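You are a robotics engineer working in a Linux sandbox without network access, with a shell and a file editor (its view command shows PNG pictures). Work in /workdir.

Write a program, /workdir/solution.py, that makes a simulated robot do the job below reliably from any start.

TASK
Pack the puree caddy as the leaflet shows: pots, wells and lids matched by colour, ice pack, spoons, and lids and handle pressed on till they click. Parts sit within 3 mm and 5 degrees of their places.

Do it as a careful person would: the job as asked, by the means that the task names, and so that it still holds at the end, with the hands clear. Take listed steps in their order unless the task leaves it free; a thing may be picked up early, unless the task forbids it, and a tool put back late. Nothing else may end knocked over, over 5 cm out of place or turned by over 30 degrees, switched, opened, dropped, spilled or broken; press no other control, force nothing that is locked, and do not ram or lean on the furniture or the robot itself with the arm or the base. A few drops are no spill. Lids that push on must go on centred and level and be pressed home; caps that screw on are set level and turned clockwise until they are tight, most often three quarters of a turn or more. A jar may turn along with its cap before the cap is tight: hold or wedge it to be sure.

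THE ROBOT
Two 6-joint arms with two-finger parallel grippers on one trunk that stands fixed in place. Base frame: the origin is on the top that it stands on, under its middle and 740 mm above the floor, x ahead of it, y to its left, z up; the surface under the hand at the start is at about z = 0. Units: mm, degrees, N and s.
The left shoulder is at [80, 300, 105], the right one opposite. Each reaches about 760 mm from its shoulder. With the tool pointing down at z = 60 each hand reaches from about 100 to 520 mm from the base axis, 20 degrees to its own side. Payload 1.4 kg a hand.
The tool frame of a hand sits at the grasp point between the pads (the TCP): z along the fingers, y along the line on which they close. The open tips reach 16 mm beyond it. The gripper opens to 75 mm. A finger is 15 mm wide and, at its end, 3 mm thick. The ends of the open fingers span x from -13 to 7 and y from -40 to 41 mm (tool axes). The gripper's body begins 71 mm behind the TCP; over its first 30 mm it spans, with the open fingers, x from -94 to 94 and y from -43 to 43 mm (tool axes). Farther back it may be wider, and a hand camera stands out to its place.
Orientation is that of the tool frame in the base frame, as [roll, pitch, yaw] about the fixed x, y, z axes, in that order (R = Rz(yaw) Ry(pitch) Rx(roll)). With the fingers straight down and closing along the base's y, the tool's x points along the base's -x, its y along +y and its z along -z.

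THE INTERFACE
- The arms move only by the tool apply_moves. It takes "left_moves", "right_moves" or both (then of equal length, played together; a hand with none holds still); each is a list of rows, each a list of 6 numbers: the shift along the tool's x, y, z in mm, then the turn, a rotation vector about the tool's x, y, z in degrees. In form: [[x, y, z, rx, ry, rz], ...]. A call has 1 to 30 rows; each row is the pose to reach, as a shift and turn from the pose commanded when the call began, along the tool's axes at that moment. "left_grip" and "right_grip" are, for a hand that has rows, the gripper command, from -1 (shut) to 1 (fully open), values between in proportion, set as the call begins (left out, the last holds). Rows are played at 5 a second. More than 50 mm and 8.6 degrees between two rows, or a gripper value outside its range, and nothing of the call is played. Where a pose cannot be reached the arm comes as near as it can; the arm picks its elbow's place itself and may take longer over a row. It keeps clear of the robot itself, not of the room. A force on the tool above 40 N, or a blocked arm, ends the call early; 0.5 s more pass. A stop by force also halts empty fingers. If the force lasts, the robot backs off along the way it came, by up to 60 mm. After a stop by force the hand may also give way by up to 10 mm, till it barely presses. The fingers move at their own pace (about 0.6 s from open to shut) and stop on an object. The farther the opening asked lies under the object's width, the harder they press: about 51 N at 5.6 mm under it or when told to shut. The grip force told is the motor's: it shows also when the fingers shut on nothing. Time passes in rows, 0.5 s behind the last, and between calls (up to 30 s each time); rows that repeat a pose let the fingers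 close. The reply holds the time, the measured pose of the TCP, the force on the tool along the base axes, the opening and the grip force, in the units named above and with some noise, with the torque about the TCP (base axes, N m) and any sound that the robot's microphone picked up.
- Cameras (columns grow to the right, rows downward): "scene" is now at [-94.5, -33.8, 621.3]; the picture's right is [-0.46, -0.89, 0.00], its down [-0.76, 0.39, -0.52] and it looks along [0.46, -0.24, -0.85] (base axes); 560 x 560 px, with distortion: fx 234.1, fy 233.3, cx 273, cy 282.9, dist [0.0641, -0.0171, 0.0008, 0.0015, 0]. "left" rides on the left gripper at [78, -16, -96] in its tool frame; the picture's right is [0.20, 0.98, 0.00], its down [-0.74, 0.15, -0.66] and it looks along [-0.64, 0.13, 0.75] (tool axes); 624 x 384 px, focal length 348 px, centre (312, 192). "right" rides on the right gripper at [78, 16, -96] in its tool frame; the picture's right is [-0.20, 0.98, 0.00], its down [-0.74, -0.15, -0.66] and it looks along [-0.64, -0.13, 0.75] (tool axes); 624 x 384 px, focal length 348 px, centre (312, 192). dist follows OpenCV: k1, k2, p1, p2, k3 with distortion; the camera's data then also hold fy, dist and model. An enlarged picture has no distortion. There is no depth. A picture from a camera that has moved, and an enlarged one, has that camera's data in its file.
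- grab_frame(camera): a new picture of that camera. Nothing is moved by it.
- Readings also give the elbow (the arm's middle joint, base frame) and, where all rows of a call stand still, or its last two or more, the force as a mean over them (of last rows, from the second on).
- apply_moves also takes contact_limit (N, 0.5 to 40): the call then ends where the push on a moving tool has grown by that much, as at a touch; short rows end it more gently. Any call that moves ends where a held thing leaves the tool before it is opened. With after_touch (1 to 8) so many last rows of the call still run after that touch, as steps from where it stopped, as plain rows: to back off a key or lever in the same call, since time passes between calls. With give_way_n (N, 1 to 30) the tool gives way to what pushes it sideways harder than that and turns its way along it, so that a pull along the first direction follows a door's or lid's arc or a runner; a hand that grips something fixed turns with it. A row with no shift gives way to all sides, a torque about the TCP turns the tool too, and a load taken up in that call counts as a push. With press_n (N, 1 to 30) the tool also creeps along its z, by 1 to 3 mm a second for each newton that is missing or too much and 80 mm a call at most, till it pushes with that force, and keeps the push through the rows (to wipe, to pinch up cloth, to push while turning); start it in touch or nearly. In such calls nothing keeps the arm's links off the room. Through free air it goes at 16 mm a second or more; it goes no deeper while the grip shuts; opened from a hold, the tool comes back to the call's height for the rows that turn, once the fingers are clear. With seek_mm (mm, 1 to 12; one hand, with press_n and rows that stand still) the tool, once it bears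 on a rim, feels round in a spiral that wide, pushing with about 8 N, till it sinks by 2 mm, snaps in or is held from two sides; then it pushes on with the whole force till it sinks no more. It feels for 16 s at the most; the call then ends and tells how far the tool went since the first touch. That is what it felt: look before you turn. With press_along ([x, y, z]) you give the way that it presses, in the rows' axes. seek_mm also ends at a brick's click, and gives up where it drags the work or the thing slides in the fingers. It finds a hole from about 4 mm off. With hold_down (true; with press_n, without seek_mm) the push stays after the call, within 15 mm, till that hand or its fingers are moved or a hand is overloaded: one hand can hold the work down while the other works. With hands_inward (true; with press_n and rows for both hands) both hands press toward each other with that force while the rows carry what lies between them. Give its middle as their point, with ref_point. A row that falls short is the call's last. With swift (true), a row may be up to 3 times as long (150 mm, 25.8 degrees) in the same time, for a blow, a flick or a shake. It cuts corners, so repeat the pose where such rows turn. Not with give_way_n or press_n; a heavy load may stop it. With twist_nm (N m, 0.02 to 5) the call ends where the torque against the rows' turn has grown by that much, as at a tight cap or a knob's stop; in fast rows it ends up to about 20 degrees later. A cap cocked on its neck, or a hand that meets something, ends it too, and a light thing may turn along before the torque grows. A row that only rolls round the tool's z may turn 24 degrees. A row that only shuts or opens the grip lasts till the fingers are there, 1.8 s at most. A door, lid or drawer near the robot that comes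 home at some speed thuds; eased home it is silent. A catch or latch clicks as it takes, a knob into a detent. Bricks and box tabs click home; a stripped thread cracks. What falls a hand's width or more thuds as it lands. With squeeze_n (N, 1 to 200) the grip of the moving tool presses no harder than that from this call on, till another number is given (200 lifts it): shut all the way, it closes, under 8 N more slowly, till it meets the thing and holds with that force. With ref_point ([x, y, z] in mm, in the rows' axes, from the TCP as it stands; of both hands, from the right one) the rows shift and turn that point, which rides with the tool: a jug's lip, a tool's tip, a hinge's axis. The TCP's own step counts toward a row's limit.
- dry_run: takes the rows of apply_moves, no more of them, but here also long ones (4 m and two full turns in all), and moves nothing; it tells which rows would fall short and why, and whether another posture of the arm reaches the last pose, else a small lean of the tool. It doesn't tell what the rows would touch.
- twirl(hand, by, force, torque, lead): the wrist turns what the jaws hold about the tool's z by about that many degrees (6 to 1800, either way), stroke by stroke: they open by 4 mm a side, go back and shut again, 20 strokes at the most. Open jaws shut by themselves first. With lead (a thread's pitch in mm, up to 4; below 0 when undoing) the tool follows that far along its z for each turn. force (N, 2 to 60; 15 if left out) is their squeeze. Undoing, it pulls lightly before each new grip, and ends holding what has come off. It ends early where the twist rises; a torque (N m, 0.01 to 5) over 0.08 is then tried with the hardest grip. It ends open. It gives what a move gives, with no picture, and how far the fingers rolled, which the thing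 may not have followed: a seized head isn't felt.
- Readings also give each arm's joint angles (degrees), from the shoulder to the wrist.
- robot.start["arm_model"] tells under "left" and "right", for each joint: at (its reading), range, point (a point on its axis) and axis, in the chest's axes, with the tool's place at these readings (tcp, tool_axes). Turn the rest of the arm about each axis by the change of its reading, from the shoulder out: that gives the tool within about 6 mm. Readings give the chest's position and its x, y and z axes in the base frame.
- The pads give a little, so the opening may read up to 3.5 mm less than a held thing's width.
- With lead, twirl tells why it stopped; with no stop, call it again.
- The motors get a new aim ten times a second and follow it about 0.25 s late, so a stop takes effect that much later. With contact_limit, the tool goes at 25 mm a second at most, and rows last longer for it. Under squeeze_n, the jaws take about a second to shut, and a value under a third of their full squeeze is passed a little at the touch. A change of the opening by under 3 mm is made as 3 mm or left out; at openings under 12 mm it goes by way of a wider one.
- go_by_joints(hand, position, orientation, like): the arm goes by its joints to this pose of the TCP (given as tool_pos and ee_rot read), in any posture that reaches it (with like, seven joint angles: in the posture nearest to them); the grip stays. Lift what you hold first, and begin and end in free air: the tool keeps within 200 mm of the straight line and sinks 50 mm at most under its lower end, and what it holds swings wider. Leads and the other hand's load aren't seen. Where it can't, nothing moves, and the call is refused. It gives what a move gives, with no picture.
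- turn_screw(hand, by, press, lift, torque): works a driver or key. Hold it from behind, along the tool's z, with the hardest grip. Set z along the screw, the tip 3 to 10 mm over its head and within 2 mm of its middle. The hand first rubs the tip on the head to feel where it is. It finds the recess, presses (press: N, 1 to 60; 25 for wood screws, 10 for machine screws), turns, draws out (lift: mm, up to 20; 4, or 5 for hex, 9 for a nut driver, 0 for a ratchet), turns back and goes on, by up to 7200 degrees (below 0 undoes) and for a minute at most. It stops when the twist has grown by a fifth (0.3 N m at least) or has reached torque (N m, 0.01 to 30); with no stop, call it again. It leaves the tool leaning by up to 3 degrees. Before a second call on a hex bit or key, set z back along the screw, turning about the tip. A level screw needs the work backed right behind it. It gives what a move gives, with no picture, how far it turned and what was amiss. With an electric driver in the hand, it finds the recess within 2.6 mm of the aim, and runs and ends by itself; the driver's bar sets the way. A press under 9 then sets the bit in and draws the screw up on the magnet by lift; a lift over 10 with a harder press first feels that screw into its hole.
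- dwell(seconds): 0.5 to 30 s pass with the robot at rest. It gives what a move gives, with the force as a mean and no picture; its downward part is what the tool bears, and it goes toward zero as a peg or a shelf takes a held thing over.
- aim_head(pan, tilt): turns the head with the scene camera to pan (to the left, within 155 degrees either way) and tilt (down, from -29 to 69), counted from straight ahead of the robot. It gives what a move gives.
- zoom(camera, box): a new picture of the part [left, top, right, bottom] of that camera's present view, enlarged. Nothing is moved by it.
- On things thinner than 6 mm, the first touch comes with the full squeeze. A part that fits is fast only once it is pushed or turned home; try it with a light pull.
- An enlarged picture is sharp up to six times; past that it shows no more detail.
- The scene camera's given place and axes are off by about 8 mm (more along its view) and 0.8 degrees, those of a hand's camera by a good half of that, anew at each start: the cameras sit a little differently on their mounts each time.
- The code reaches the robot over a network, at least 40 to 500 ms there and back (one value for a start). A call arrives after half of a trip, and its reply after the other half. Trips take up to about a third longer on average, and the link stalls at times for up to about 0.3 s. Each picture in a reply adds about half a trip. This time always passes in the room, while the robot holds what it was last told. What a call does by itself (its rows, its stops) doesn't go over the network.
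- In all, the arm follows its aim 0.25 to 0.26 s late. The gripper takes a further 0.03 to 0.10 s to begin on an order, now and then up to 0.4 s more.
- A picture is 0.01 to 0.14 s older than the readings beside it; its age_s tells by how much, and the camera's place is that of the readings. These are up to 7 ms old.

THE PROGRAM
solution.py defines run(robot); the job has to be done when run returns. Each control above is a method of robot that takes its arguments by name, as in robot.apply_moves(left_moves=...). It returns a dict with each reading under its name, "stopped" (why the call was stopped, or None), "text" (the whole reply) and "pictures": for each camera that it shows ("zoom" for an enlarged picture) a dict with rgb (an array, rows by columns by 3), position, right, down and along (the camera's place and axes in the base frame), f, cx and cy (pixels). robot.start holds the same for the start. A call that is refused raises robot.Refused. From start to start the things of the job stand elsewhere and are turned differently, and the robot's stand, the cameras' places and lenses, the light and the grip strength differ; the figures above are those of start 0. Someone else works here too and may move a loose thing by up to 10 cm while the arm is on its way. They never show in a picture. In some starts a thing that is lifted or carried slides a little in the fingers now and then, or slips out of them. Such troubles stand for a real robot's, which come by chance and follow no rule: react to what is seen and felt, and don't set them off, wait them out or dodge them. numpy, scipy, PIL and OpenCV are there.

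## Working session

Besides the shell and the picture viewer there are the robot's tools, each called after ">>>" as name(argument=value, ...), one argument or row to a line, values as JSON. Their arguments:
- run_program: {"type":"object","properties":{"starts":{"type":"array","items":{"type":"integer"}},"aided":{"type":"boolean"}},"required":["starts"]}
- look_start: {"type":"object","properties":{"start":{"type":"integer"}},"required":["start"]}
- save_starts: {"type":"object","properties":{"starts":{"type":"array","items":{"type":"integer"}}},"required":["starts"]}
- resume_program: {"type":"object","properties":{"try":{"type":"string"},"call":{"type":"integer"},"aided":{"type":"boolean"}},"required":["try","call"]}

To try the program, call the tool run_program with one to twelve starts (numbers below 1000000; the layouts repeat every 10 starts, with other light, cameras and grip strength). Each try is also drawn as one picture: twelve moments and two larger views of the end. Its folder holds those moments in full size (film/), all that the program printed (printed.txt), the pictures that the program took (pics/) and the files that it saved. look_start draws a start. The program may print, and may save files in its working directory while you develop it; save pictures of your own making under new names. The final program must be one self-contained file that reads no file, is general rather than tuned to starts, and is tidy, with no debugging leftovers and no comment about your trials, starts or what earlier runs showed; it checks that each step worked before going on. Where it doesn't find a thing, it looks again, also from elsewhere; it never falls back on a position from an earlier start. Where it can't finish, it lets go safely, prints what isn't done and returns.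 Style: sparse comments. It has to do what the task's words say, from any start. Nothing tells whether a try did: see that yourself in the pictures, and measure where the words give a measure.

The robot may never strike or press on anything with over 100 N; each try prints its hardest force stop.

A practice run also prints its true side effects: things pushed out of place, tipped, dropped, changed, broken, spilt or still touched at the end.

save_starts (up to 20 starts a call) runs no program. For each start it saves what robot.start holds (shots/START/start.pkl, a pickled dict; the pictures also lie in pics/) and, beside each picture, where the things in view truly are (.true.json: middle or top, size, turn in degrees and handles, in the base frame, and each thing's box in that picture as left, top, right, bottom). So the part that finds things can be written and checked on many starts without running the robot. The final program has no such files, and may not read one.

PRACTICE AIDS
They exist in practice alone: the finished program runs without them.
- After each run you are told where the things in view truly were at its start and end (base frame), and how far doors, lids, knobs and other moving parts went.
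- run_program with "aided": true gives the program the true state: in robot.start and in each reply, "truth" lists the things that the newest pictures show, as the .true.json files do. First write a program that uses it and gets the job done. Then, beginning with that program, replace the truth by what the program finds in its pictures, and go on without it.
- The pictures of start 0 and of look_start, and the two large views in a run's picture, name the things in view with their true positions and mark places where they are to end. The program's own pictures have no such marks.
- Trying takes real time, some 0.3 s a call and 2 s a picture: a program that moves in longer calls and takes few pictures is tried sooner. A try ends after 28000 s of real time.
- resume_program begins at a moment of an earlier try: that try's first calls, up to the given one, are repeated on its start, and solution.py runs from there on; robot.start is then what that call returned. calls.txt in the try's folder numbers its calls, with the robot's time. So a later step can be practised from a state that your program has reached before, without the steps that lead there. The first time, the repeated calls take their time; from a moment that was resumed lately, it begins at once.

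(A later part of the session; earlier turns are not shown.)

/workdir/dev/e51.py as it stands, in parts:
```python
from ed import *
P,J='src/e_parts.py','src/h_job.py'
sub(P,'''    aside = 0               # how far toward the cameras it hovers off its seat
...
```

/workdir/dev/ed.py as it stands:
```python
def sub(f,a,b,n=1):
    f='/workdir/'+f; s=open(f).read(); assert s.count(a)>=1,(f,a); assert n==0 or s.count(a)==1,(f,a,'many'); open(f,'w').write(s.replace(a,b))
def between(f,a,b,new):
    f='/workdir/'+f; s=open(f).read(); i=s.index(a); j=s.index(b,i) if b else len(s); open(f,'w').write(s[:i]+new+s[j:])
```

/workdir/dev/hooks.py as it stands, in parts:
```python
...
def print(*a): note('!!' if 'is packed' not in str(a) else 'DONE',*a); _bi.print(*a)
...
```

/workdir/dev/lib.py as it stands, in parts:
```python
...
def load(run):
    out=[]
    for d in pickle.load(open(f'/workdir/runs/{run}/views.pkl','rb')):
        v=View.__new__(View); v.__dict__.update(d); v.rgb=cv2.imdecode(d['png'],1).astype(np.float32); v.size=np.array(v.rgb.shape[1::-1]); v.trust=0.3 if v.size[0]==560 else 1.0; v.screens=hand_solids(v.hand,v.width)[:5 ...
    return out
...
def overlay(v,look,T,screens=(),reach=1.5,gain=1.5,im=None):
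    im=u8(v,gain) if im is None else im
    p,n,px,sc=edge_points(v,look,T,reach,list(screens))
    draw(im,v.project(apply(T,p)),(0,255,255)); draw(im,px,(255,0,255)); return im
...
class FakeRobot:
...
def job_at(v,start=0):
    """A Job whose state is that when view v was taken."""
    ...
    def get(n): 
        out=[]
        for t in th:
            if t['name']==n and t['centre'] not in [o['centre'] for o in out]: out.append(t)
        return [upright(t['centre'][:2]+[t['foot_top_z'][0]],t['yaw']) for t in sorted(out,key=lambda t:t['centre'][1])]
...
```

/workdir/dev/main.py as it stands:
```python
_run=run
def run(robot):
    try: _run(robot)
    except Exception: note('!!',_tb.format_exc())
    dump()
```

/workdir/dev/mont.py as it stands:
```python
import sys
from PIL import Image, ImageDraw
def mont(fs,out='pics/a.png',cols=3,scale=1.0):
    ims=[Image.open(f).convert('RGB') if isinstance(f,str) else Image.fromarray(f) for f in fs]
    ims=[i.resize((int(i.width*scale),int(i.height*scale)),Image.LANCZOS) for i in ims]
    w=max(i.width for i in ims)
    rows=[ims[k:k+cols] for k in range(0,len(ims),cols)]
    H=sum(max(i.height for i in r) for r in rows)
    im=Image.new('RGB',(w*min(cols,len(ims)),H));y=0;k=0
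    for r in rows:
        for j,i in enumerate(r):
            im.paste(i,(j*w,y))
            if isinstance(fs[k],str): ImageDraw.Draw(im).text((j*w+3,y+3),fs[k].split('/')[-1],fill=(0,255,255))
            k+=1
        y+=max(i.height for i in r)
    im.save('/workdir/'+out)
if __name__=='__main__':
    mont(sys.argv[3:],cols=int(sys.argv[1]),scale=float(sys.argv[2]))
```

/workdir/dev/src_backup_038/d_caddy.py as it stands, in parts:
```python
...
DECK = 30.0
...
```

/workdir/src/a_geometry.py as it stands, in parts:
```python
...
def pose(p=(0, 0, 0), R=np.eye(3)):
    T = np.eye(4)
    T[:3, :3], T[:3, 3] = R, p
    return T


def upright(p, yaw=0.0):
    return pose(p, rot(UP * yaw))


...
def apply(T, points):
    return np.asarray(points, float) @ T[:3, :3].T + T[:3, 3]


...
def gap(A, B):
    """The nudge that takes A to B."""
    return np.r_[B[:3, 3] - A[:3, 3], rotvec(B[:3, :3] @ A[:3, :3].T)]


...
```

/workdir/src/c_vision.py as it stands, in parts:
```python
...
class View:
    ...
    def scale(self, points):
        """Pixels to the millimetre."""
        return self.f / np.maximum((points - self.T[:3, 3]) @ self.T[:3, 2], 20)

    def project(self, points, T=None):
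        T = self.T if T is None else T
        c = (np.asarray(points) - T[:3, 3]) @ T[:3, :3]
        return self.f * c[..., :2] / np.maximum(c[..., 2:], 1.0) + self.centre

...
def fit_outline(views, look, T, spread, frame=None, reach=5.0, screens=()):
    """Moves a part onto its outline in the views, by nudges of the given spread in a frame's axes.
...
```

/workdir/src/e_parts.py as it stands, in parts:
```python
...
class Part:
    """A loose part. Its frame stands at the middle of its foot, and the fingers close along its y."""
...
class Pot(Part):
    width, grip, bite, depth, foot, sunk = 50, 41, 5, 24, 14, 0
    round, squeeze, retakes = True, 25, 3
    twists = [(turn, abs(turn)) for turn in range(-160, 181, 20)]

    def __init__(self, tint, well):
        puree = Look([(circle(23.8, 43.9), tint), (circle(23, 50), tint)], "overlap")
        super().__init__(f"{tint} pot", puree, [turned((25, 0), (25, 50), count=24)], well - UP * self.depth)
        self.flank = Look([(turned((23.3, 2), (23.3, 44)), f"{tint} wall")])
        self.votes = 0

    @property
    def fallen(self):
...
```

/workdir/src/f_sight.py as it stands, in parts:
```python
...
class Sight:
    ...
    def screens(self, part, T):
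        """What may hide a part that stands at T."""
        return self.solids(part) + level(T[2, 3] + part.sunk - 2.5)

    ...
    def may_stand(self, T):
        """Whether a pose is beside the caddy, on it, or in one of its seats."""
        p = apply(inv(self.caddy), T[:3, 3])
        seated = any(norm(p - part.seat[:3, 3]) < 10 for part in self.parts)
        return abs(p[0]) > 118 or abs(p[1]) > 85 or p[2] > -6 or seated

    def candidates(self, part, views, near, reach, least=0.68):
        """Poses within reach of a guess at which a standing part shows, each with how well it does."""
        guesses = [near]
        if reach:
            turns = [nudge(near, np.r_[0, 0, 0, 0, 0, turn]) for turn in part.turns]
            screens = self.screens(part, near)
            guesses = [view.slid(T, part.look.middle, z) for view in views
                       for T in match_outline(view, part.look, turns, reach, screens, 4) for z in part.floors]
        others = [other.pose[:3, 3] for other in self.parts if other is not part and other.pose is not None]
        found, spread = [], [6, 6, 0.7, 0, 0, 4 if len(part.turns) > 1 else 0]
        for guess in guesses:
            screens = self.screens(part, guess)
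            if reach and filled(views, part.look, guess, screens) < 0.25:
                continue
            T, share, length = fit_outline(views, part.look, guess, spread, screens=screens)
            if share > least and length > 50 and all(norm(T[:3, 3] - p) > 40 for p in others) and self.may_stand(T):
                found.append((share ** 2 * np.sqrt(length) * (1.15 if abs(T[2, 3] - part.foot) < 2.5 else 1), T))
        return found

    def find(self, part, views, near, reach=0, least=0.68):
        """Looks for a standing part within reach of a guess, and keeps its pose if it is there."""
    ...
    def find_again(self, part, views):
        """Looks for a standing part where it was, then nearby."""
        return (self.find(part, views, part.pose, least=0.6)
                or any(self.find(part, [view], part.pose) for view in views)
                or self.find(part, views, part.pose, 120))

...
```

>>> run_program(
  starts=[0,2,5,7],
)

```text
start 0: the program ran to its end; ended at 692 s after 485 calls; force stops 0; side effects: none; picture: runs/045_start0/film.png
truly, at the start (base frame, mm): puree caddy middle [284.0, -241.0, 15.0], turned -91.0 degrees; carrot puree pot middle [318.0, 69.0, 39.0], turned -112.0 degrees; pea puree pot middle [238.0, -32.0, 39.0], turned -92.0 degrees; plum puree pot middle [323.0, -27.0, 39.0], turned -72.0 degrees; banana puree pot middle [233.0, 64.0, 39.0], turned -52.0 degrees; ice pack middle [420.0, 26.0, 35.0], turned -87.0 degrees; feeding spoon middle [395.0, -440.0, 71.0], turned -90.0 degrees; feeding spoon middle [395.0, -520.0, 71.0], turned -90.0 degrees; orange pot lid middle [240.0, -528.0, 15.0], turned -90.0 degrees; green pot lid middle [325.0, -432.0, 15.0], turned -90.0 degrees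; purple pot lid middle [240.0, -432.0, 15.0], turned -90.0 degrees; yellow pot lid middle [325.0, -528.0, 15.0], turned -90.0 degrees; caddy handle middle [437.0, -480.0, 70.0], turned -90.0 degrees; right caddy parts board middle [325.0, -480.0, 17.0], turned -90.0 degrees; small laundry bin middle [305.0, -735.0, 38.0], turned -90.0 degrees; orange t-shirt middle [317.0, -742.0, 33.0], its own corners (two of the hem, then the upper outer ends) [[262.0, -773.0, 6.0], [273.0, -707.0, 6.0], [298.0, -658.0, 8.0], [345.0, -766.0, 5.0]], the middle of its top edge [317.0, -680.0, 31.0], 21% lying open
truly, at the end (base frame, mm): puree caddy middle [274.0, -226.0, 15.0], turned -89.0 degrees; carrot puree pot middle [322.0, -184.0, 31.0], turned -88.0 degrees; pea puree pot middle [324.0, -267.0, 31.0], turned -89.0 degrees; plum puree pot middle [223.0, -184.0, 31.0], turned -90.0 degrees; banana puree pot middle [225.0, -268.0, 31.0], turned -89.0 degrees; ice pack middle [420.0, 26.0, 35.0], turned -87.0 degrees; feeding spoon middle [395.0, -440.0, 71.0], turned -90.0 degrees; feeding spoon middle [395.0, -520.0, 71.0], turned -90.0 degrees; orange pot lid middle [240.0, -528.0, 15.0], turned -90.0 degrees; green pot lid middle [325.0, -432.0, 15.0], turned -90.0 degrees; purple pot lid middle [240.0, -432.0, 15.0], turned -90.0 degrees; yellow pot lid middle [325.0, -528.0, 15.0], turned -90.0 degrees; caddy handle middle [437.0, -480.0, 70.0], turned -90.0 degrees; right caddy parts board middle [325.0, -480.0, 17.0], turned -90.0 degrees; small laundry bin middle [305.0, -735.0, 38.0], turned -90.0 degrees; orange t-shirt middle [317.0, -742.0, 33.0], its own corners (two of the hem, then the upper outer ends) [[262.0, -773.0, 6.0], [273.0, -707.0, 6.0], [298.0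, -658.0, 8.0], [345.0, -766.0, 5.0]], the middle of its top edge [317.0, -680.0, 31.0], 21% lying open
Trying again: the carrot pot sits askew.
Trying again: the pea pot sits askew.
Trying again: the plum pot sits askew.
Trying again: the banana pot sits askew.
Stopped: test ends.
Not packed: orange lid, green lid, purple lid, yellow lid, ice pack, far spoon, near spoon, handle.

start 2: the program ran to its end; ended at 829 s after 632 calls; force stops 0; side effects: none; picture: runs/045_start2/film.png
truly, at the start (base frame, mm): puree caddy middle [288.0, -231.0, 15.0], turned -93.0 degrees; carrot puree pot middle [324.0, 58.0, 39.0], turned -115.0 degrees; pea puree pot middle [239.0, -38.0, 39.0], turned -95.0 degrees; plum puree pot middle [324.0, -38.0, 39.0], turned -75.0 degrees; banana puree pot middle [239.0, 58.0, 39.0], turned -55.0 degrees; ice pack middle [424.0, 10.0, 35.0], turned -90.0 degrees; feeding spoon middle [399.0, -448.0, 71.0], turned -95.0 degrees; feeding spoon middle [392.0, -528.0, 71.0], turned -95.0 degrees; orange pot lid middle [237.0, -522.0, 15.0], turned -95.0 degrees; green pot lid middle [330.0, -434.0, 15.0], turned -95.0 degrees; purple pot lid middle [245.0, -427.0, 15.0], turned -95.0 degrees; yellow pot lid middle [321.0, -530.0, 15.0], turned -95.0 degrees; caddy handle middle [437.0, -492.0, 70.0], turned -95.0 degrees; right caddy parts board middle [326.0, -482.0, 17.0], turned -95.0 degrees; small laundry bin middle [305.0, -735.0, 38.0], turned -90.0 degrees; orange t-shirt middle [317.0, -742.0, 33.0], its own corners (two of the hem, then the upper outer ends) [[262.0, -773.0, 6.0], [273.0, -707.0, 6.0], [298.0, -658.0, 8.0], [345.0, -766.0, 5.0]], the middle of its top edge [317.0, -680.0, 31.0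], 21% lying open
truly, at the end (base frame, mm): puree caddy middle [288.0, -231.0, 15.0], turned -93.0 degrees; carrot puree pot middle [339.0, -192.0, 31.0], turned -93.0 degrees; pea puree pot middle [335.0, -276.0, 31.0], turned -93.0 degrees; plum puree pot middle [240.0, -187.0, 31.0], turned -93.0 degrees; banana puree pot middle [234.0, -270.0, 31.0], turned -93.0 degrees; ice pack middle [424.0, 10.0, 35.0], turned -90.0 degrees; feeding spoon middle [399.0, -448.0, 71.0], turned -95.0 degrees; feeding spoon middle [392.0, -528.0, 71.0], turned -95.0 degrees; orange pot lid middle [237.0, -522.0, 15.0], turned -95.0 degrees; green pot lid middle [330.0, -434.0, 15.0], turned -95.0 degrees; purple pot lid middle [245.0, -427.0, 15.0], turned -95.0 degrees; yellow pot lid middle [321.0, -530.0, 15.0], turned -95.0 degrees; caddy handle middle [437.0, -492.0, 70.0], turned -95.0 degrees; right caddy parts board middle [326.0, -482.0, 17.0], turned -95.0 degrees; small laundry bin middle [305.0, -735.0, 38.0], turned -90.0 degrees; orange t-shirt middle [317.0, -742.0, 33.0], its own corners (two of the hem, then the upper outer ends) [[262.0, -773.0, 6.0], [273.0, -707.0, 6.0], [298.0, -658.0, 8.0], [345.0, -766.0, 5.0]], the middle of its top edge [317.0, -680.0, 31.0], 21% lying open
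Trying again: the carrot pot sits askew.
Trying again: the pea pot sits askew.
Trying again: the plum pot sits askew.
Trying again: the plum pot sits askew.
Trying again: there is no room to take the plum pot.
Trying again: there is no room to take the plum pot.
Trying again: the banana pot sits askew.
Stopped: test ends.
Not packed: orange lid, green lid, purple lid, yellow lid, ice pack, far spoon, near spoon, handle.

start 5: the program ran to its end; ended at 760 s after 541 calls; force stops 0; side effects: none; picture: runs/045_start5/film.png
truly, at the start (base frame, mm): puree caddy middle [284.0, -240.0, 15.0], turned -93.0 degrees; carrot puree pot middle [329.0, 63.0, 39.0], turned -112.0 degrees; pea puree pot middle [249.0, -37.0, 39.0], turned -92.0 degrees; plum puree pot middle [333.0, -33.0, 39.0], turned -72.0 degrees; banana puree pot middle [244.0, 59.0, 39.0], turned -52.0 degrees; ice pack middle [431.0, 20.0, 35.0], turned -87.0 degrees; feeding spoon middle [397.0, -448.0, 71.0], turned -89.0 degrees; feeding spoon middle [398.0, -528.0, 71.0], turned -89.0 degrees; orange pot lid middle [244.0, -539.0, 15.0], turned -89.0 degrees; green pot lid middle [327.0, -442.0, 15.0], turned -89.0 degrees; purple pot lid middle [242.0, -443.0, 15.0], turned -89.0 degrees; yellow pot lid middle [329.0, -537.0, 15.0], turned -89.0 degrees; caddy handle middle [440.0, -487.0, 70.0], turned -89.0 degrees; right caddy parts board middle [328.0, -490.0, 17.0], turned -89.0 degrees; small laundry bin middle [305.0, -735.0, 38.0], turned -90.0 degrees; orange t-shirt middle [317.0, -742.0, 33.0], its own corners (two of the hem, then the upper outer ends) [[262.0, -773.0, 6.0], [273.0, -707.0, 6.0], [298.0, -658.0, 8.0], [345.0, -766.0, 5.0]], the middle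 of its top edge [317.0, -680.0, 31.0], 21% lying open
truly, at the end (base frame, mm): puree caddy middle [284.0, -240.0, 15.0], turned -93.0 degrees; carrot puree pot middle [334.0, -200.0, 31.0], turned -92.0 degrees; pea puree pot middle [330.0, -285.0, 31.0], turned -93.0 degrees; plum puree pot middle [235.0, -196.0, 31.0], turned -93.0 degrees; banana puree pot middle [231.0, -279.0, 31.0], turned -92.0 degrees; ice pack middle [431.0, 20.0, 35.0], turned -87.0 degrees; feeding spoon middle [397.0, -448.0, 71.0], turned -89.0 degrees; feeding spoon middle [398.0, -528.0, 71.0], turned -89.0 degrees; orange pot lid middle [244.0, -539.0, 15.0], turned -89.0 degrees; green pot lid middle [327.0, -442.0, 15.0], turned -89.0 degrees; purple pot lid middle [242.0, -443.0, 15.0], turned -89.0 degrees; yellow pot lid middle [329.0, -537.0, 15.0], turned -89.0 degrees; caddy handle middle [440.0, -487.0, 70.0], turned -89.0 degrees; right caddy parts board middle [328.0, -490.0, 17.0], turned -89.0 degrees; small laundry bin middle [305.0, -735.0, 38.0], turned -90.0 degrees; orange t-shirt middle [317.0, -742.0, 33.0], its own corners (two of the hem, then the upper outer ends) [[262.0, -773.0, 6.0], [273.0, -707.0, 6.0], [298.0, -658.0, 8.0], [345.0, -766.0, 5.0]], the middle of its top edge [317.0, -680.0, 31.0], 21% lying open
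Trying again: the carrot pot sits askew.
Trying again: the pea pot sits askew.
Trying again: the plum pot sits askew.
Trying again: the plum pot slipped out of the fingers.
Trying again: the plum pot sits askew.
Trying again: the plum pot sits askew.
Trying again: the banana pot sits askew.
Stopped: test ends.
Not packed: orange lid, green lid, purple lid, yellow lid, ice pack, far spoon, near spoon, handle.

start 7: the program ran to its end; ended at 621 s after 416 calls; force stops 0; side effects: none; picture: runs/045_start7/film.png
truly, at the start (base frame, mm): puree caddy middle [290.0, -225.0, 15.0], turned -96.0 degrees; carrot puree pot middle [330.0, 66.0, 39.0], turned -116.0 degrees; pea puree pot middle [244.0, -29.0, 39.0], turned -96.0 degrees; plum puree pot middle [329.0, -30.0, 39.0], turned -76.0 degrees; banana puree pot middle [245.0, 67.0, 39.0], turned -56.0 degrees; ice pack middle [429.0, 16.0, 35.0], turned -91.0 degrees; feeding spoon middle [376.0, -431.0, 71.0], turned -89.0 degrees; feeding spoon middle [378.0, -511.0, 71.0], turned -89.0 degrees; orange pot lid middle [223.0, -522.0, 15.0], turned -89.0 degrees; green pot lid middle [306.0, -425.0, 15.0], turned -89.0 degrees; purple pot lid middle [221.0, -426.0, 15.0], turned -89.0 degrees; yellow pot lid middle [308.0, -521.0, 15.0], turned -89.0 degrees; caddy handle middle [419.0, -471.0, 70.0], turned -89.0 degrees; right caddy parts board middle [307.0, -473.0, 17.0], turned -89.0 degrees; small laundry bin middle [305.0, -735.0, 38.0], turned -90.0 degrees; orange t-shirt middle [317.0, -742.0, 33.0], its own corners (two of the hem, then the upper outer ends) [[262.0, -773.0, 6.0], [273.0, -707.0, 6.0], [298.0, -658.0, 8.0], [345.0, -766.0, 5.0]], the middle of its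 top edge [317.0, -680.0, 31.0], 21% lying open
truly, at the end (base frame, mm): puree caddy middle [290.0, -225.0, 15.0], turned -96.0 degrees; carrot puree pot middle [343.0, -188.0, 31.0], turned -96.0 degrees; pea puree pot middle [334.0, -273.0, 31.0], turned -96.0 degrees; plum puree pot middle [244.0, -179.0, 31.0], turned -97.0 degrees; banana puree pot middle [235.0, -262.0, 31.0], turned -96.0 degrees; ice pack middle [429.0, 16.0, 35.0], turned -91.0 degrees; feeding spoon middle [376.0, -431.0, 71.0], turned -89.0 degrees; feeding spoon middle [378.0, -511.0, 71.0], turned -89.0 degrees; orange pot lid middle [223.0, -522.0, 15.0], turned -89.0 degrees; green pot lid middle [306.0, -425.0, 15.0], turned -89.0 degrees; purple pot lid middle [221.0, -426.0, 15.0], turned -89.0 degrees; yellow pot lid middle [308.0, -521.0, 15.0], turned -89.0 degrees; caddy handle middle [419.0, -471.0, 70.0], turned -89.0 degrees; right caddy parts board middle [307.0, -473.0, 17.0], turned -89.0 degrees; small laundry bin middle [305.0, -735.0, 38.0], turned -90.0 degrees; orange t-shirt middle [317.0, -742.0, 33.0], its own corners (two of the hem, then the upper outer ends) [[262.0, -773.0, 6.0], [273.0, -707.0, 6.0], [298.0, -658.0, 8.0], [345.0, -766.0, 5.0]], the middle of its top edge [317.0, -680.0, 31.0], 21% lying open
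Trying again: the carrot pot sits askew.
Trying again: the pea pot sits askew.
Trying again: the plum pot sits askew.
Trying again: the banana pot sits askew.
Stopped: test ends.
Not packed: orange lid, green lid, purple lid, yellow lid, ice pack, far spoon, near spoon, handle.
```

```bash
cd /workdir && grep -n -B1 -A45 "== plum" runs/045_start2/notes.txt | grep -v "measure_held\|caddy_views" | cut -c1-250 | head -70; echo; grep -B8 -A6 "no room" runs/044_start603/notes.txt runs/044_start607/notes.txt runs/038_start403/notes.txt | grep -v "measure_held\|caddy_views" | cut -d/ -f3 | cut -c1-260
```

```text
44- 295   inspect [-0.6,0.,-1.,0.5,0.4,-0.1] 0.97 226.00
45: 297 == plum pot [317.2,-41.6,12.4] -75.44 yaw -35 lean 0 twist 160
49- 338   lower True [-0.8,0.1,-1.,-0.1,0.,0.1] [-1.8,-1.3,6.4]
51- 343   inspect [-0.8,0.7,-0.2,-0.5,0.4,162.1] 0.68 108.00
53- 345   inspect [-0.7,0.8,-0.3,0.1,-0.3,112.1] 0.84 220.00
55- 348   inspect [-0.9,0.8,0.,0.3,0.3,161.1] 0.76 174.00
56- 348 !! Trying again: the plum pot sits askew.
57: 354 == plum pot [230.6,-188.7,6.] 67.67 yaw 117 lean 0 twist 0
58- 358 !! moved plum pot None
59- 358 survey cart[330,-196,6,-92] peat[326,-279,6,-94] plutNone bant[233,56,13,-55] orad[225,-525,9,-93] gred[321,-437,9,-93] purd[235,-429,9,-93] yeld[310,-533,9,-93] icek[418,5,2,-91] farn[395,-456,11,-95] nean[382,-533,11,-95] hane[425,-495,13,-
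60- 365 survey cart[330,-196,6,-92] peat[326,-279,6,-94] plut[234,-190,0,-93] bant[233,56,13,-55] orad[225,-525,9,-93] gred[321,-437,9,-93] purd[235,-429,9,-93] yeld[310,-533,9,-93] icek[418,5,2,-91] farn[395,-456,11,-95] nean[382,-533,11,-95] hane[4
61: 384 == plum pot [231.6,-189.,2.6] -93.42 yaw 36 lean 0 twist 0
65- 422   lower True [-0.4,0.1,-0.6,0.2,-0.1,-0.1] [3.4,3.2,9.2]
67- 426   inspect [-0.2,-0.,-1.1,-0.4,0.4,-180.] 0.98 214.00
69- 429   inspect [-0.5,-0.4,-0.8,-0.1,0.7,-180.] 0.92 210.00
71- 431   inspect [-0.5,-0.1,-0.7,-0.7,0.3,-180.] 0.98 248.00
72- 431 !! Trying again: the plum pot sits askew.
73: 437 == plum pot [231.,-189.6,6.] 86.56 yaw 126 lean 0 twist 0
74- 444 !! moved plum pot None
75- 487 survey cart[330,-196,6,-92] peat[326,-279,6,-94] plut[234,-191,0,-93] bant[233,56,13,-55] orad[225,-525,9,-93] gred[321,-437,9,-93] purd[236,-430,8,-93] yeld[310,-533,9,-93] icek[418,5,2,-91] farn[395,-456,11,-95] nean[382,-533,11,-95] hane[4
76- 508 !! Trying again: there is no room to take the plum pot.
77- 555 survey cart[330,-196,6,-92] peat[326,-279,6,-94] plut[234,-191,0,-93] bant[233,56,13,-55] orad[225,-525,9,-93] gred[321,-437,9,-93] purd[236,-430,8,-93] yeld[310,-533,9,-93] icek[418,5,2,-91] farn[395,-456,11,-95] nean[382,-533,11,-95] hane[4
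78- 577 !! Trying again: there is no room to take the plum pot.
79- 637 !! SHORT steer [] [319.1,55.8,65.5,0.3,-25.5,0.1]
80- 647 !! SHORT lower [] [323.,56.2,60.1,0.8,-26.9,-0.5]
81- 648   lower True [12.1,2.7,1.6,0.9,-3.3,-0.4] [4.8,-2.4,21.3]
82- 651 !! SHORT grip [] [300.1,55.7,46.2,0.7,-20.1,0.4]
83: 671 == plum pot [336.1,55.8,13.3] 88.55 yaw 148 lean 0 twist 0
87- 716   lower True [-0.5,-1.,-1.2,0.1,0.,-0.2] [3.,0.2,6.]
89- 721   inspect [0.1,-1.1,-1.5,0.5,0.1,-0.1] 1.00 230.00
90- 724 == banana pot [232.,55.8,13.8] -55.44 yaw 54 lean 0 twist 0
94- 769   lower True [-0.2,-0.2,-1.2,-0.,0.2,0.1] [-1.,-0.8,8.1]
96- 774   inspect [-0.8,-0.6,-0.3,-0.2,0.3,-8.9] 0.98 224.00
98- 776   inspect [-0.7,-0.6,-0.4,-0.1,0.5,-7.9] 0.95 244.00
100- 779   inspect [-0.8,-0.5,-0.2,-0.2,0.6,-7.9] 0.95 242.00
101- 779 !! Trying again: the banana pot sits askew.
102- 785 == banana pot [225.6,-273.8,6.] -101.35 yaw 8 lean 0 twist 0
106- 821   lower True [-0.9,-0.3,-1.4,0.1,0.,-0.1] [2.8,2.4,12.]
108- 825   inspect [-1.6,0.1,-0.,-0.2,0.6,-1.1] 0.96 218.00
109- 825 !! Stopped: test ends.
110- 829 !! Not packed: orange lid, green lid, purple lid, yellow lid, ice pack, far spoon, near spoon, handle.

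notes.txt- 583   inspect [0.3,0.2,0.1,-0.4,-0.3,0.3] 0.97 234.00
notes.txt- 586 == far spoon [375.9,-525.2,11.3] -87.16 yaw -87 lean 15 twist 0
notes.txt- 638   lower True [0.1,-0.1,-0.7,0.1,-0.1,-0.2] [2.6,-0.1,7.5]
notes.txt- 645   inspect [-0.1,0.4,0.3,-0.7,-0.7,0.] 0.86 128.00
notes.txt: 648 !! Trying again: there is no room to take the near spoon.
notes.txt- 651 !! SHORT move [' row 2 (row 2: joint 4 at its end (1 is at the shoulder); short by 10.0 mm and 0.0 degrees)'] [319.6,-297.8,175.1,1.2,-14.4,-88.5]
notes.txt- 654 survey cart[313,-186,6,-89] peat[314,-270,6,-89] plut[213,-189,6,-89] bant[214,-272,6,-89] orad[313,-187,49,-69] gred[315,-269,49,-89] purd[213,-190,49,12] yeld[215,-272,49,-108] icek[265,-229,6,-88] farn[319,-327,6,-89] nean[373,-447,11,-87] ha
notes.txt- 654 == near spoon [372.8,-446.5,11.1] -87.06 yaw -87 lean 15 twist 0
--
notes.txt- 406   inspect [0.3,0.3,0.1,0.5,0.4,-0.] 0.85 220.00
notes.txt- 408 == ice pack [443.6,13.6,2.6] -92.90 yaw 87 lean 25 twist 0
notes.txt- 448   lower True [-0.6,0.4,1.5,0.1,-0.2,-0.1] [1.7,-1.9,9.5]
notes.txt- 453   inspect [-0.6,-0.8,0.6,0.1,-0.1,0.4] 0.97 206.00
notes.txt: 455 !! Trying again: there is no room to take the far spoon.
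notes.txt- 460 survey cart[355,-191,6,-96] peat[345,-274,6,-96] plut[254,-181,6,-96] bant[245,-263,6,-96] orad[354,-191,49,-76] gred[345,-274,49,-76] purd[254,-181,49,-16] yeld[245,-263,49,-96] icek[299,-228,6,-96] farnNone nean[390,-440,11,-90] hane[425,-472,
notes.txt- 465 survey cart[355,-191,6,-96] peat[345,-274,6,-96] plut[254,-181,6,-96] bant[245,-263,6,-96] orad[354,-191,49,-76] gred[345,-274,49,-76] purd[254,-181,49,-16] yeld[245,-263,49,-96] icek[299,-228,6,-96] farnNone nean[390,-440,11,-90] hane[425,-472,
notes.txt- 468 survey cart[355,-191,6,-96] peat[345,-274,6,-96] plut[254,-181,6,-96] bant[245,-263,6,-96] orad[354,-191,49,-76] gred[345,-274,49,-76] purd[254,-181,49,-16] yeld[245,-263,49,-96] icek[299,-228,6,-96] farnNone nean[390,-440,11,-90] hane[425,-472,
notes.txt- 471 survey cart[355,-191,6,-96] peat[345,-274,6,-96] plut[254,-181,6,-96] bant[245,-263,6,-96] orad[354,-191,49,-76] gred[345,-274,49,-76] purd[254,-181,49,-16] yeld[245,-263,49,-96] icek[299,-228,6,-96] farn[384,-514,11,-90] nean[390,-440,11,-90] h
notes.txt- 471 == far spoon [384.,-513.5,11.1] -89.52 yaw -89 lean 20 twist 0
--
notes.txt- 485 !! lower False [-3.3,0.6,23.3,-0.,0.5,-0.1] [0.4,-0.2,14.]
notes.txt- 506   lower True [-0.4,0.8,0.4,0.1,0.,0.2] [3.,0.7,8.9]
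notes.txt- 511   inspect [-0.3,0.,0.2,-0.5,-0.2,-0.2] 0.93 142.00
notes.txt: 513 !! Trying again: there is no room to take the near spoon.
notes.txt- 516 !! SHORT move [' row 2 (row 2: joint 4 at its end (1 is at the shoulder); short by 7.0 mm and 0.0 degrees)'] [319.3,-296.4,175.9,1.4,-14.5,-87.6]
notes.txt- 518 survey cart[313,-185,6,-88] peat[316,-269,6,-88] plut[214,-188,6,-89] bant[215,-271,6,-88] orad[312,-185,49,-68] gred[316,-269,49,-69] purd[213,-189,49,11] yeld[215,-271,49,-108] icek[264,-229,6,-89] farn[319,-327,6,-89] nean[373,-445,11,-87] ha
notes.txt- 518 == near spoon [372.8,-445.4,11.1] -87.00 yaw -86 lean 15 twist 0
```

```bash
cd /workdir/dev && python3 - <<'E'
from lib import *
vs=load('045_start2'); ims=[]
for t0 in (358,444):
    k=[i for i,v in enumerate(vs) if v.tag=='check_round' and abs(v.t-t0)<2][:2]
    views=[vs[i] for i in k]
    j=job_at(views[1],2); p=j.P['plum pot']; p.sunk=24; j.P['plum pot'].pose=views[0].poses['plum pot']
    sc=j.sight.screens(p,p.pose)
    for vv in (views,views[:1],views[1:]):
        T,share,length=fit_outline(vv,p.look,p.pose,[6,6,0.7,0,0,0],screens=sc); print(t0,len(vv),gap(p.pose,T),share,length,j.sight.may_stand(T))
    for v in views: ims.append(overlay(v,p.look,p.pose,sc,3))
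mont(ims,cols=2)
E
```

```text
358 2 [ 0.64 -0.54 -0.26  0.    0.    0.  ] 0.59375 76.0 True
358 1 [ 0.64 -0.54 -0.26  0.    0.    0.  ] 0.59375 76.0 True
358 1 [0. 0. 0. 0. 0. 0.] 0.0 0.0 True
444 2 [ 0.35 -0.57 -0.29  0.    0.    0.  ] 0.5625 72.0 True
444 1 [ 0.35 -0.57 -0.29  0.    0.    0.  ] 0.5625 72.0 True
444 1 [0. 0. 0. 0. 0. 0.] 0.0 0.0 True
```

View /workdir/pics/a.png

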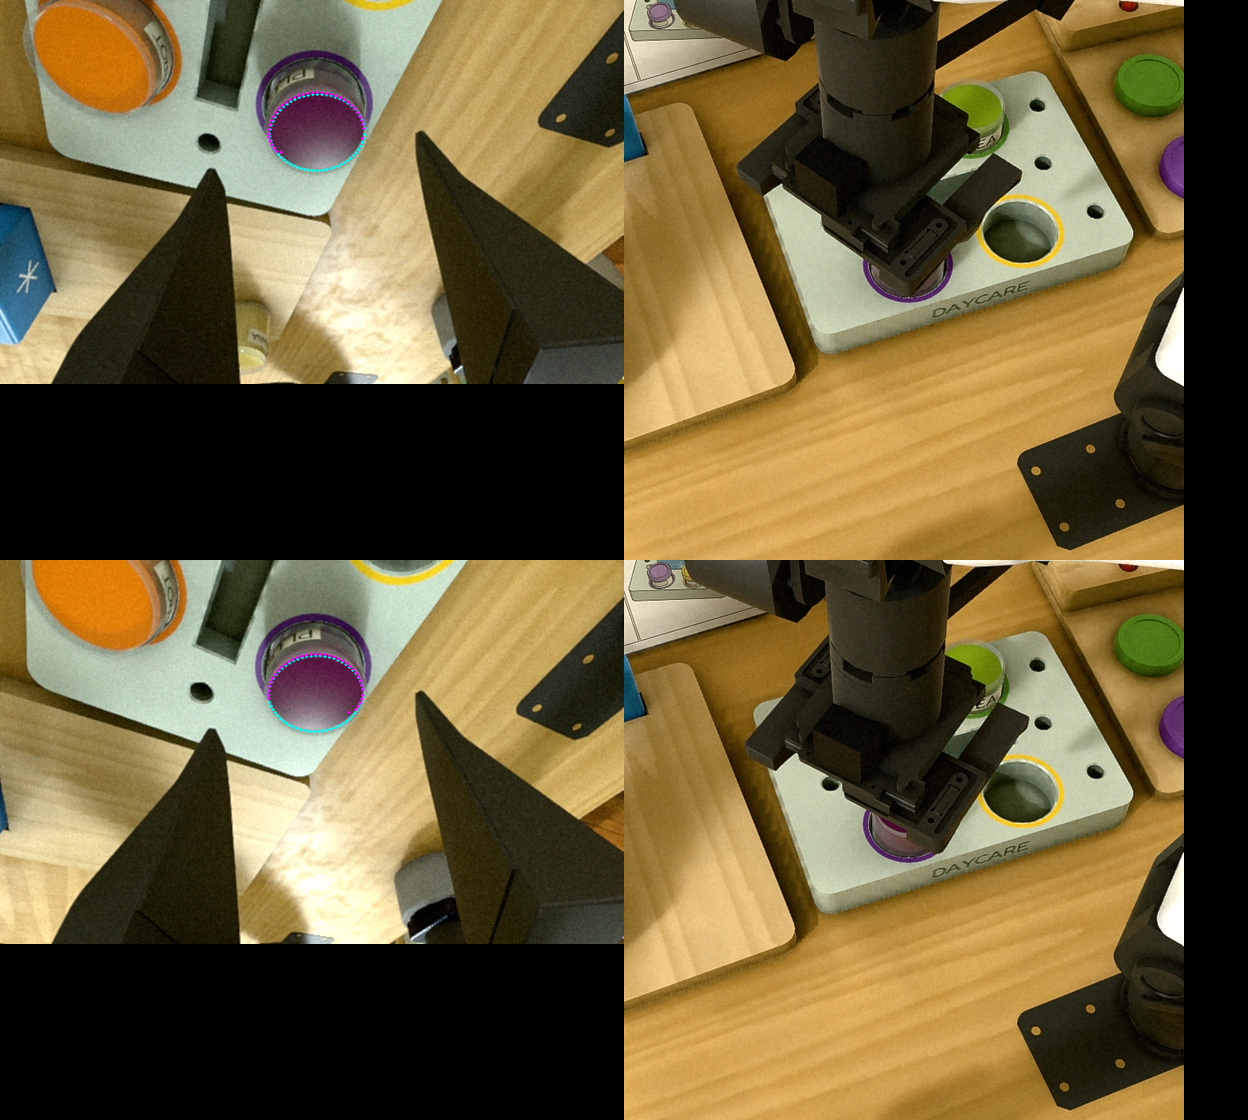

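```bash
cd /workdir/dev && cat > t_least.py <<'E'
from lib import *
rng=np.random.default_rng(0); R={}
for d in sorted(glob.glob('/workdir/runs/044_*')):
    run=d.split('/')[-1]; vs=load(run); st=int(run.split('start')[1])
    for i,v in enumerate(vs[:-2]):
        if v.tag=='check_round' and v.size[0]!=560 and vs[i+2].tag=='pick':
            name=v.part; views=[v,vs[i+1]]; j=job_at(vs[i+1],st); p=j.P.get(name)
            if p is None or vs[i+2].poses.get(name) is None: continue
            true=p.pose=vs[i+2].poses[name]; kind=type(p).__name__; spread=[6,6,0.7,0,0,4 if len(p.turns)>1 else 0]
            T,share,length=fit_outline(views,p.look,true,spread,screens=j.sight.screens(p,true))
            R.setdefault(kind,{'true':[],'false':[]})['true'].append(share)
            for _ in range(8):
                a=rng.uniform(0,7); r=rng.uniform(6,40); g=pose([r*np.cos(a),r*np.sin(a),0])@true
                T,share,length=fit_outline(views,p.look,g,spread,screens=j.sight.screens(p,g))
                R[kind]['false'].append(share if norm(gap(T,true)[:3])>4 and length>50 else 0)
for k,r in R.items():
    t,f=np.array(r['true']),np.array(r['false']); print(k,len(t),'true lowest',np.sort(t)[:5],'| false',len(f),[(x,int((f>x).sum())) for x in (0.4,0.45,0.5,0.55,0.6)])
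E
time python3 t_least.py
```

```text
Pot 40 true lowest [0.66 0.82 0.88 0.91 0.93] | false 320 [(0.4, 1), (0.45, 0), (0.5, 0), (0.55, 0), (0.6, 0)]
Lid 41 true lowest [0.68 0.68 0.71 0.79 0.84] | false 328 [(0.4, 0), (0.45, 0), (0.5, 0), (0.55, 0), (0.6, 0)]
IcePack 10 true lowest [0.55 0.6  0.61 0.62 0.64] | false 80 [(0.4, 1), (0.45, 1), (0.5, 1), (0.55, 1), (0.6, 0)]
Spoon 21 true lowest [0.6  0.82 0.83 0.85 0.88] | false 168 [(0.4, 16), (0.45, 13), (0.5, 8), (0.55, 2), (0.6, 1)]
Handle 10 true lowest [0.82 0.85 0.92 0.93 0.96] | false 80 [(0.4, 30), (0.45, 23), (0.5, 18), (0.55, 12), (0.6, 9)]
real	0m30.189s
user	0m28.929s
sys	0m1.366s
```

```bash
cd /workdir/dev && python3 - <<'E'
from lib import *
ims=[]
for d in sorted(glob.glob('/workdir/runs/044_*')):
    run=d.split('/')[-1]; vs=load(run); st=int(run.split('start')[1])
    for i,v in enumerate(vs[:-2]):
        if v.tag=='check_round' and v.size[0]!=560 and vs[i+2].tag=='pick' and v.part=='ice pack':
            views=[v,vs[i+1]]; j=job_at(vs[i+1],st); p=j.P[v.part]; true=p.pose=vs[i+2].poses[v.part]; sc=j.sight.screens(p,true)
            r=[fit_outline(vv,p.look,true,[6,6,0.7,0,0,4],screens=sc) for vv in (views,views[:1],views[1:])]
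            print(st,[(round(s,2),l) for _,s,l in r])
            if r[0][1]<0.63 and len(ims)<6:
                for w in views:
                    im=overlay(w,p.look,r[0][0],sc,1.5,1.2); c=w.project(apply(true,[0,0,30])); q=w.scale(true[:3,3])*95
                    ims.append(cv2.warpAffine(im,np.array([[200/q,0,200-c[0]*200/q],[0,200/q,200-c[1]*200/q]]),(400,400),flags=cv2.INTER_CUBIC))
mont(ims,cols=2)
E
```

```text
506 [(np.float64(0.61), np.float64(178.0)), (np.float64(0.77), np.float64(110.0)), (np.float64(0.97), np.float64(144.0))]
508 [(np.float64(0.6), np.float64(180.0)), (np.float64(0.76), np.float64(112.0)), (np.float64(1.0), np.float64(146.0))]
600 [(np.float64(0.64), np.float64(196.0)), (np.float64(0.76), np.float64(110.0)), (np.float64(1.0), np.float64(156.0))]
601 [(np.float64(0.66), np.float64(192.0)), (np.float64(0.76), np.float64(108.0)), (np.float64(1.0), np.float64(146.0))]
602 [(np.float64(0.68), np.float64(200.0)), (np.float64(0.8), np.float64(118.0)), (np.float64(1.0), np.float64(142.0))]
603 [(np.float64(0.62), np.float64(176.0)), (np.float64(0.66), np.float64(88.0)), (np.float64(1.0), np.float64(152.0))]
604 [(np.float64(0.75), np.float64(232.0)), (np.float64(1.0), np.float64(148.0)), (np.float64(1.0), np.float64(156.0))]
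605 [(np.float64(0.65), np.float64(190.0)), (np.float64(0.77), np.float64(110.0)), (np.float64(1.0), np.float64(144.0))]
607 [(np.float64(0.55), np.float64(166.0)), (np.float64(0.73), np.float64(106.0)), (np.float64(1.0), np.float64(158.0))]
609 [(np.float64(0.65), np.float64(188.0)), (np.float64(0.78), np.float64(112.0)), (np.float64(1.0), np.float64(142.0))]
```

View /workdir/pics/a.png

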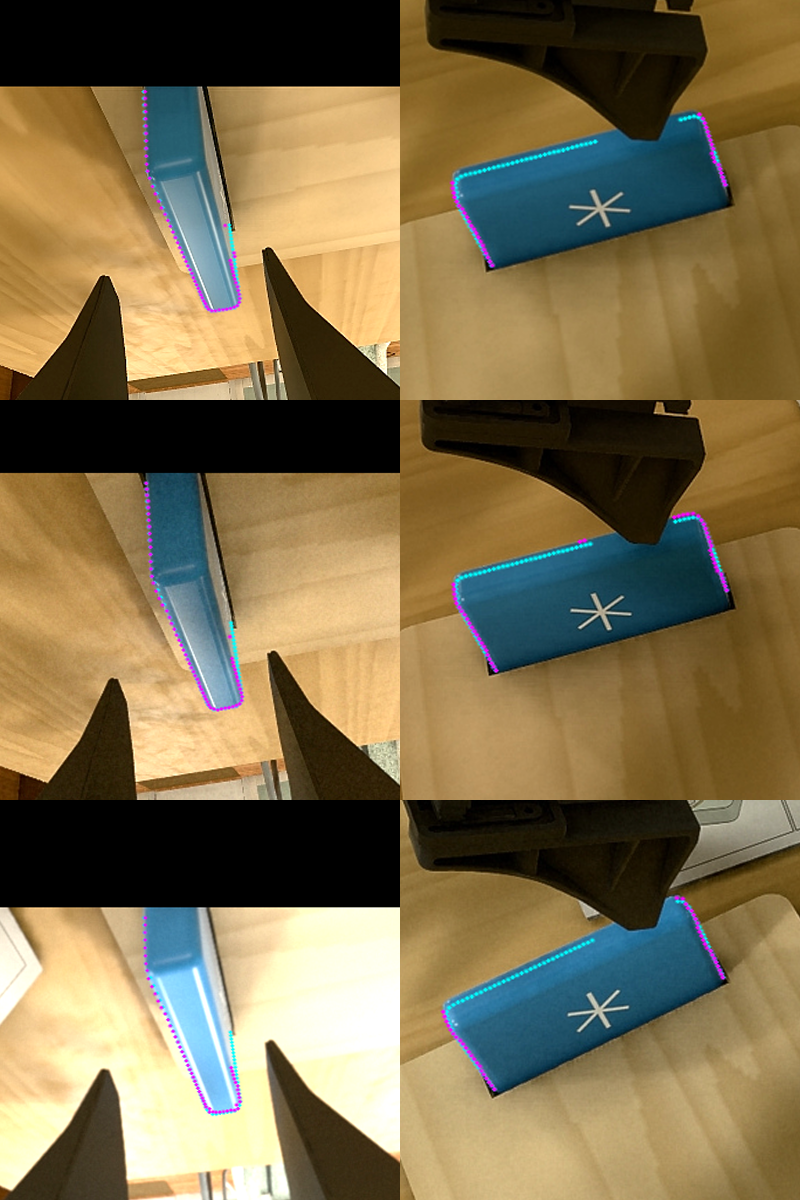

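```bash
cd /workdir/dev && PYTHONPATH=. python3 - <<'E'
from ed import *
sub('src/f_sight.py',"""        return (self.find(part, views, part.pose, least=0.6)
""","""        return (self.find(part, views, part.pose, least=0.5 if part.round else 0.6)
""")
sub('src/f_sight.py',"""                found.append((share ** 2 * np.sqrt(length) * (1.15 if abs(T[2, 3] - part.foot) < 2.5 else 1), T))
""","""                likely = abs(T[2, 3] - part.foot) < 2.5 or norm(gap(T, self.caddy @ part.seat)[:3]) < 3
                found.append((share ** 2 * np.sqrt(length) * (1.15 if likely else 1), T))
""")
sub('src/e_parts.py',"""    round, squeeze, retakes = True, 25, 3
""","""    round, squeeze, retakes = True, 25, 3
    floors = (*Part.floors, DECK - depth)
""")
E
python3 - <<'E'
from lib import *
vs=load('045_start2')
for t0 in (365,487,555):
    for v in [v for v in vs if v.tag=='survey' and abs(v.t-t0)<1.5]:
        j=job_at(v,2); p=j.P['plum pot']; p.pose=None
        c=j.sight.candidates(p,[v],upright([320,-240,14],-93),170)
        if c: print(t0,v.size,[(round(s,1),T[:3,3].round()) for s,T in sorted(c,key=lambda x:-x[0])[:3]])
E
./build.sh dev/main.py
```

```text
365 [560 560] [(np.float64(13.0), array([ 231., -189.,    6.])), (np.float64(12.0), array([ 226., -187.,   14.])), (np.float64(11.4), array([ 234., -190.,    0.]))]
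487 [560 560] [(np.float64(12.3), array([ 231., -189.,    6.])), (np.float64(10.8), array([ 234., -191.,    0.])), (np.float64(10.7), array([ 229., -188.,    9.]))]
487 [624 384] [(np.float64(12.2), array([ 232., -190.,    5.])), (np.float64(5.0), array([ 234., -190.,    1.]))]
555 [560 560] [(np.float64(12.3), array([ 231., -189.,    6.])), (np.float64(11.1), array([ 226., -187.,   14.])), (np.float64(10.8), array([ 234., -191.,    0.]))]
555 [624 384] [(np.float64(10.1), array([ 232., -190.,    5.])), (np.float64(8.8), array([ 233., -190.,    1.]))]
```

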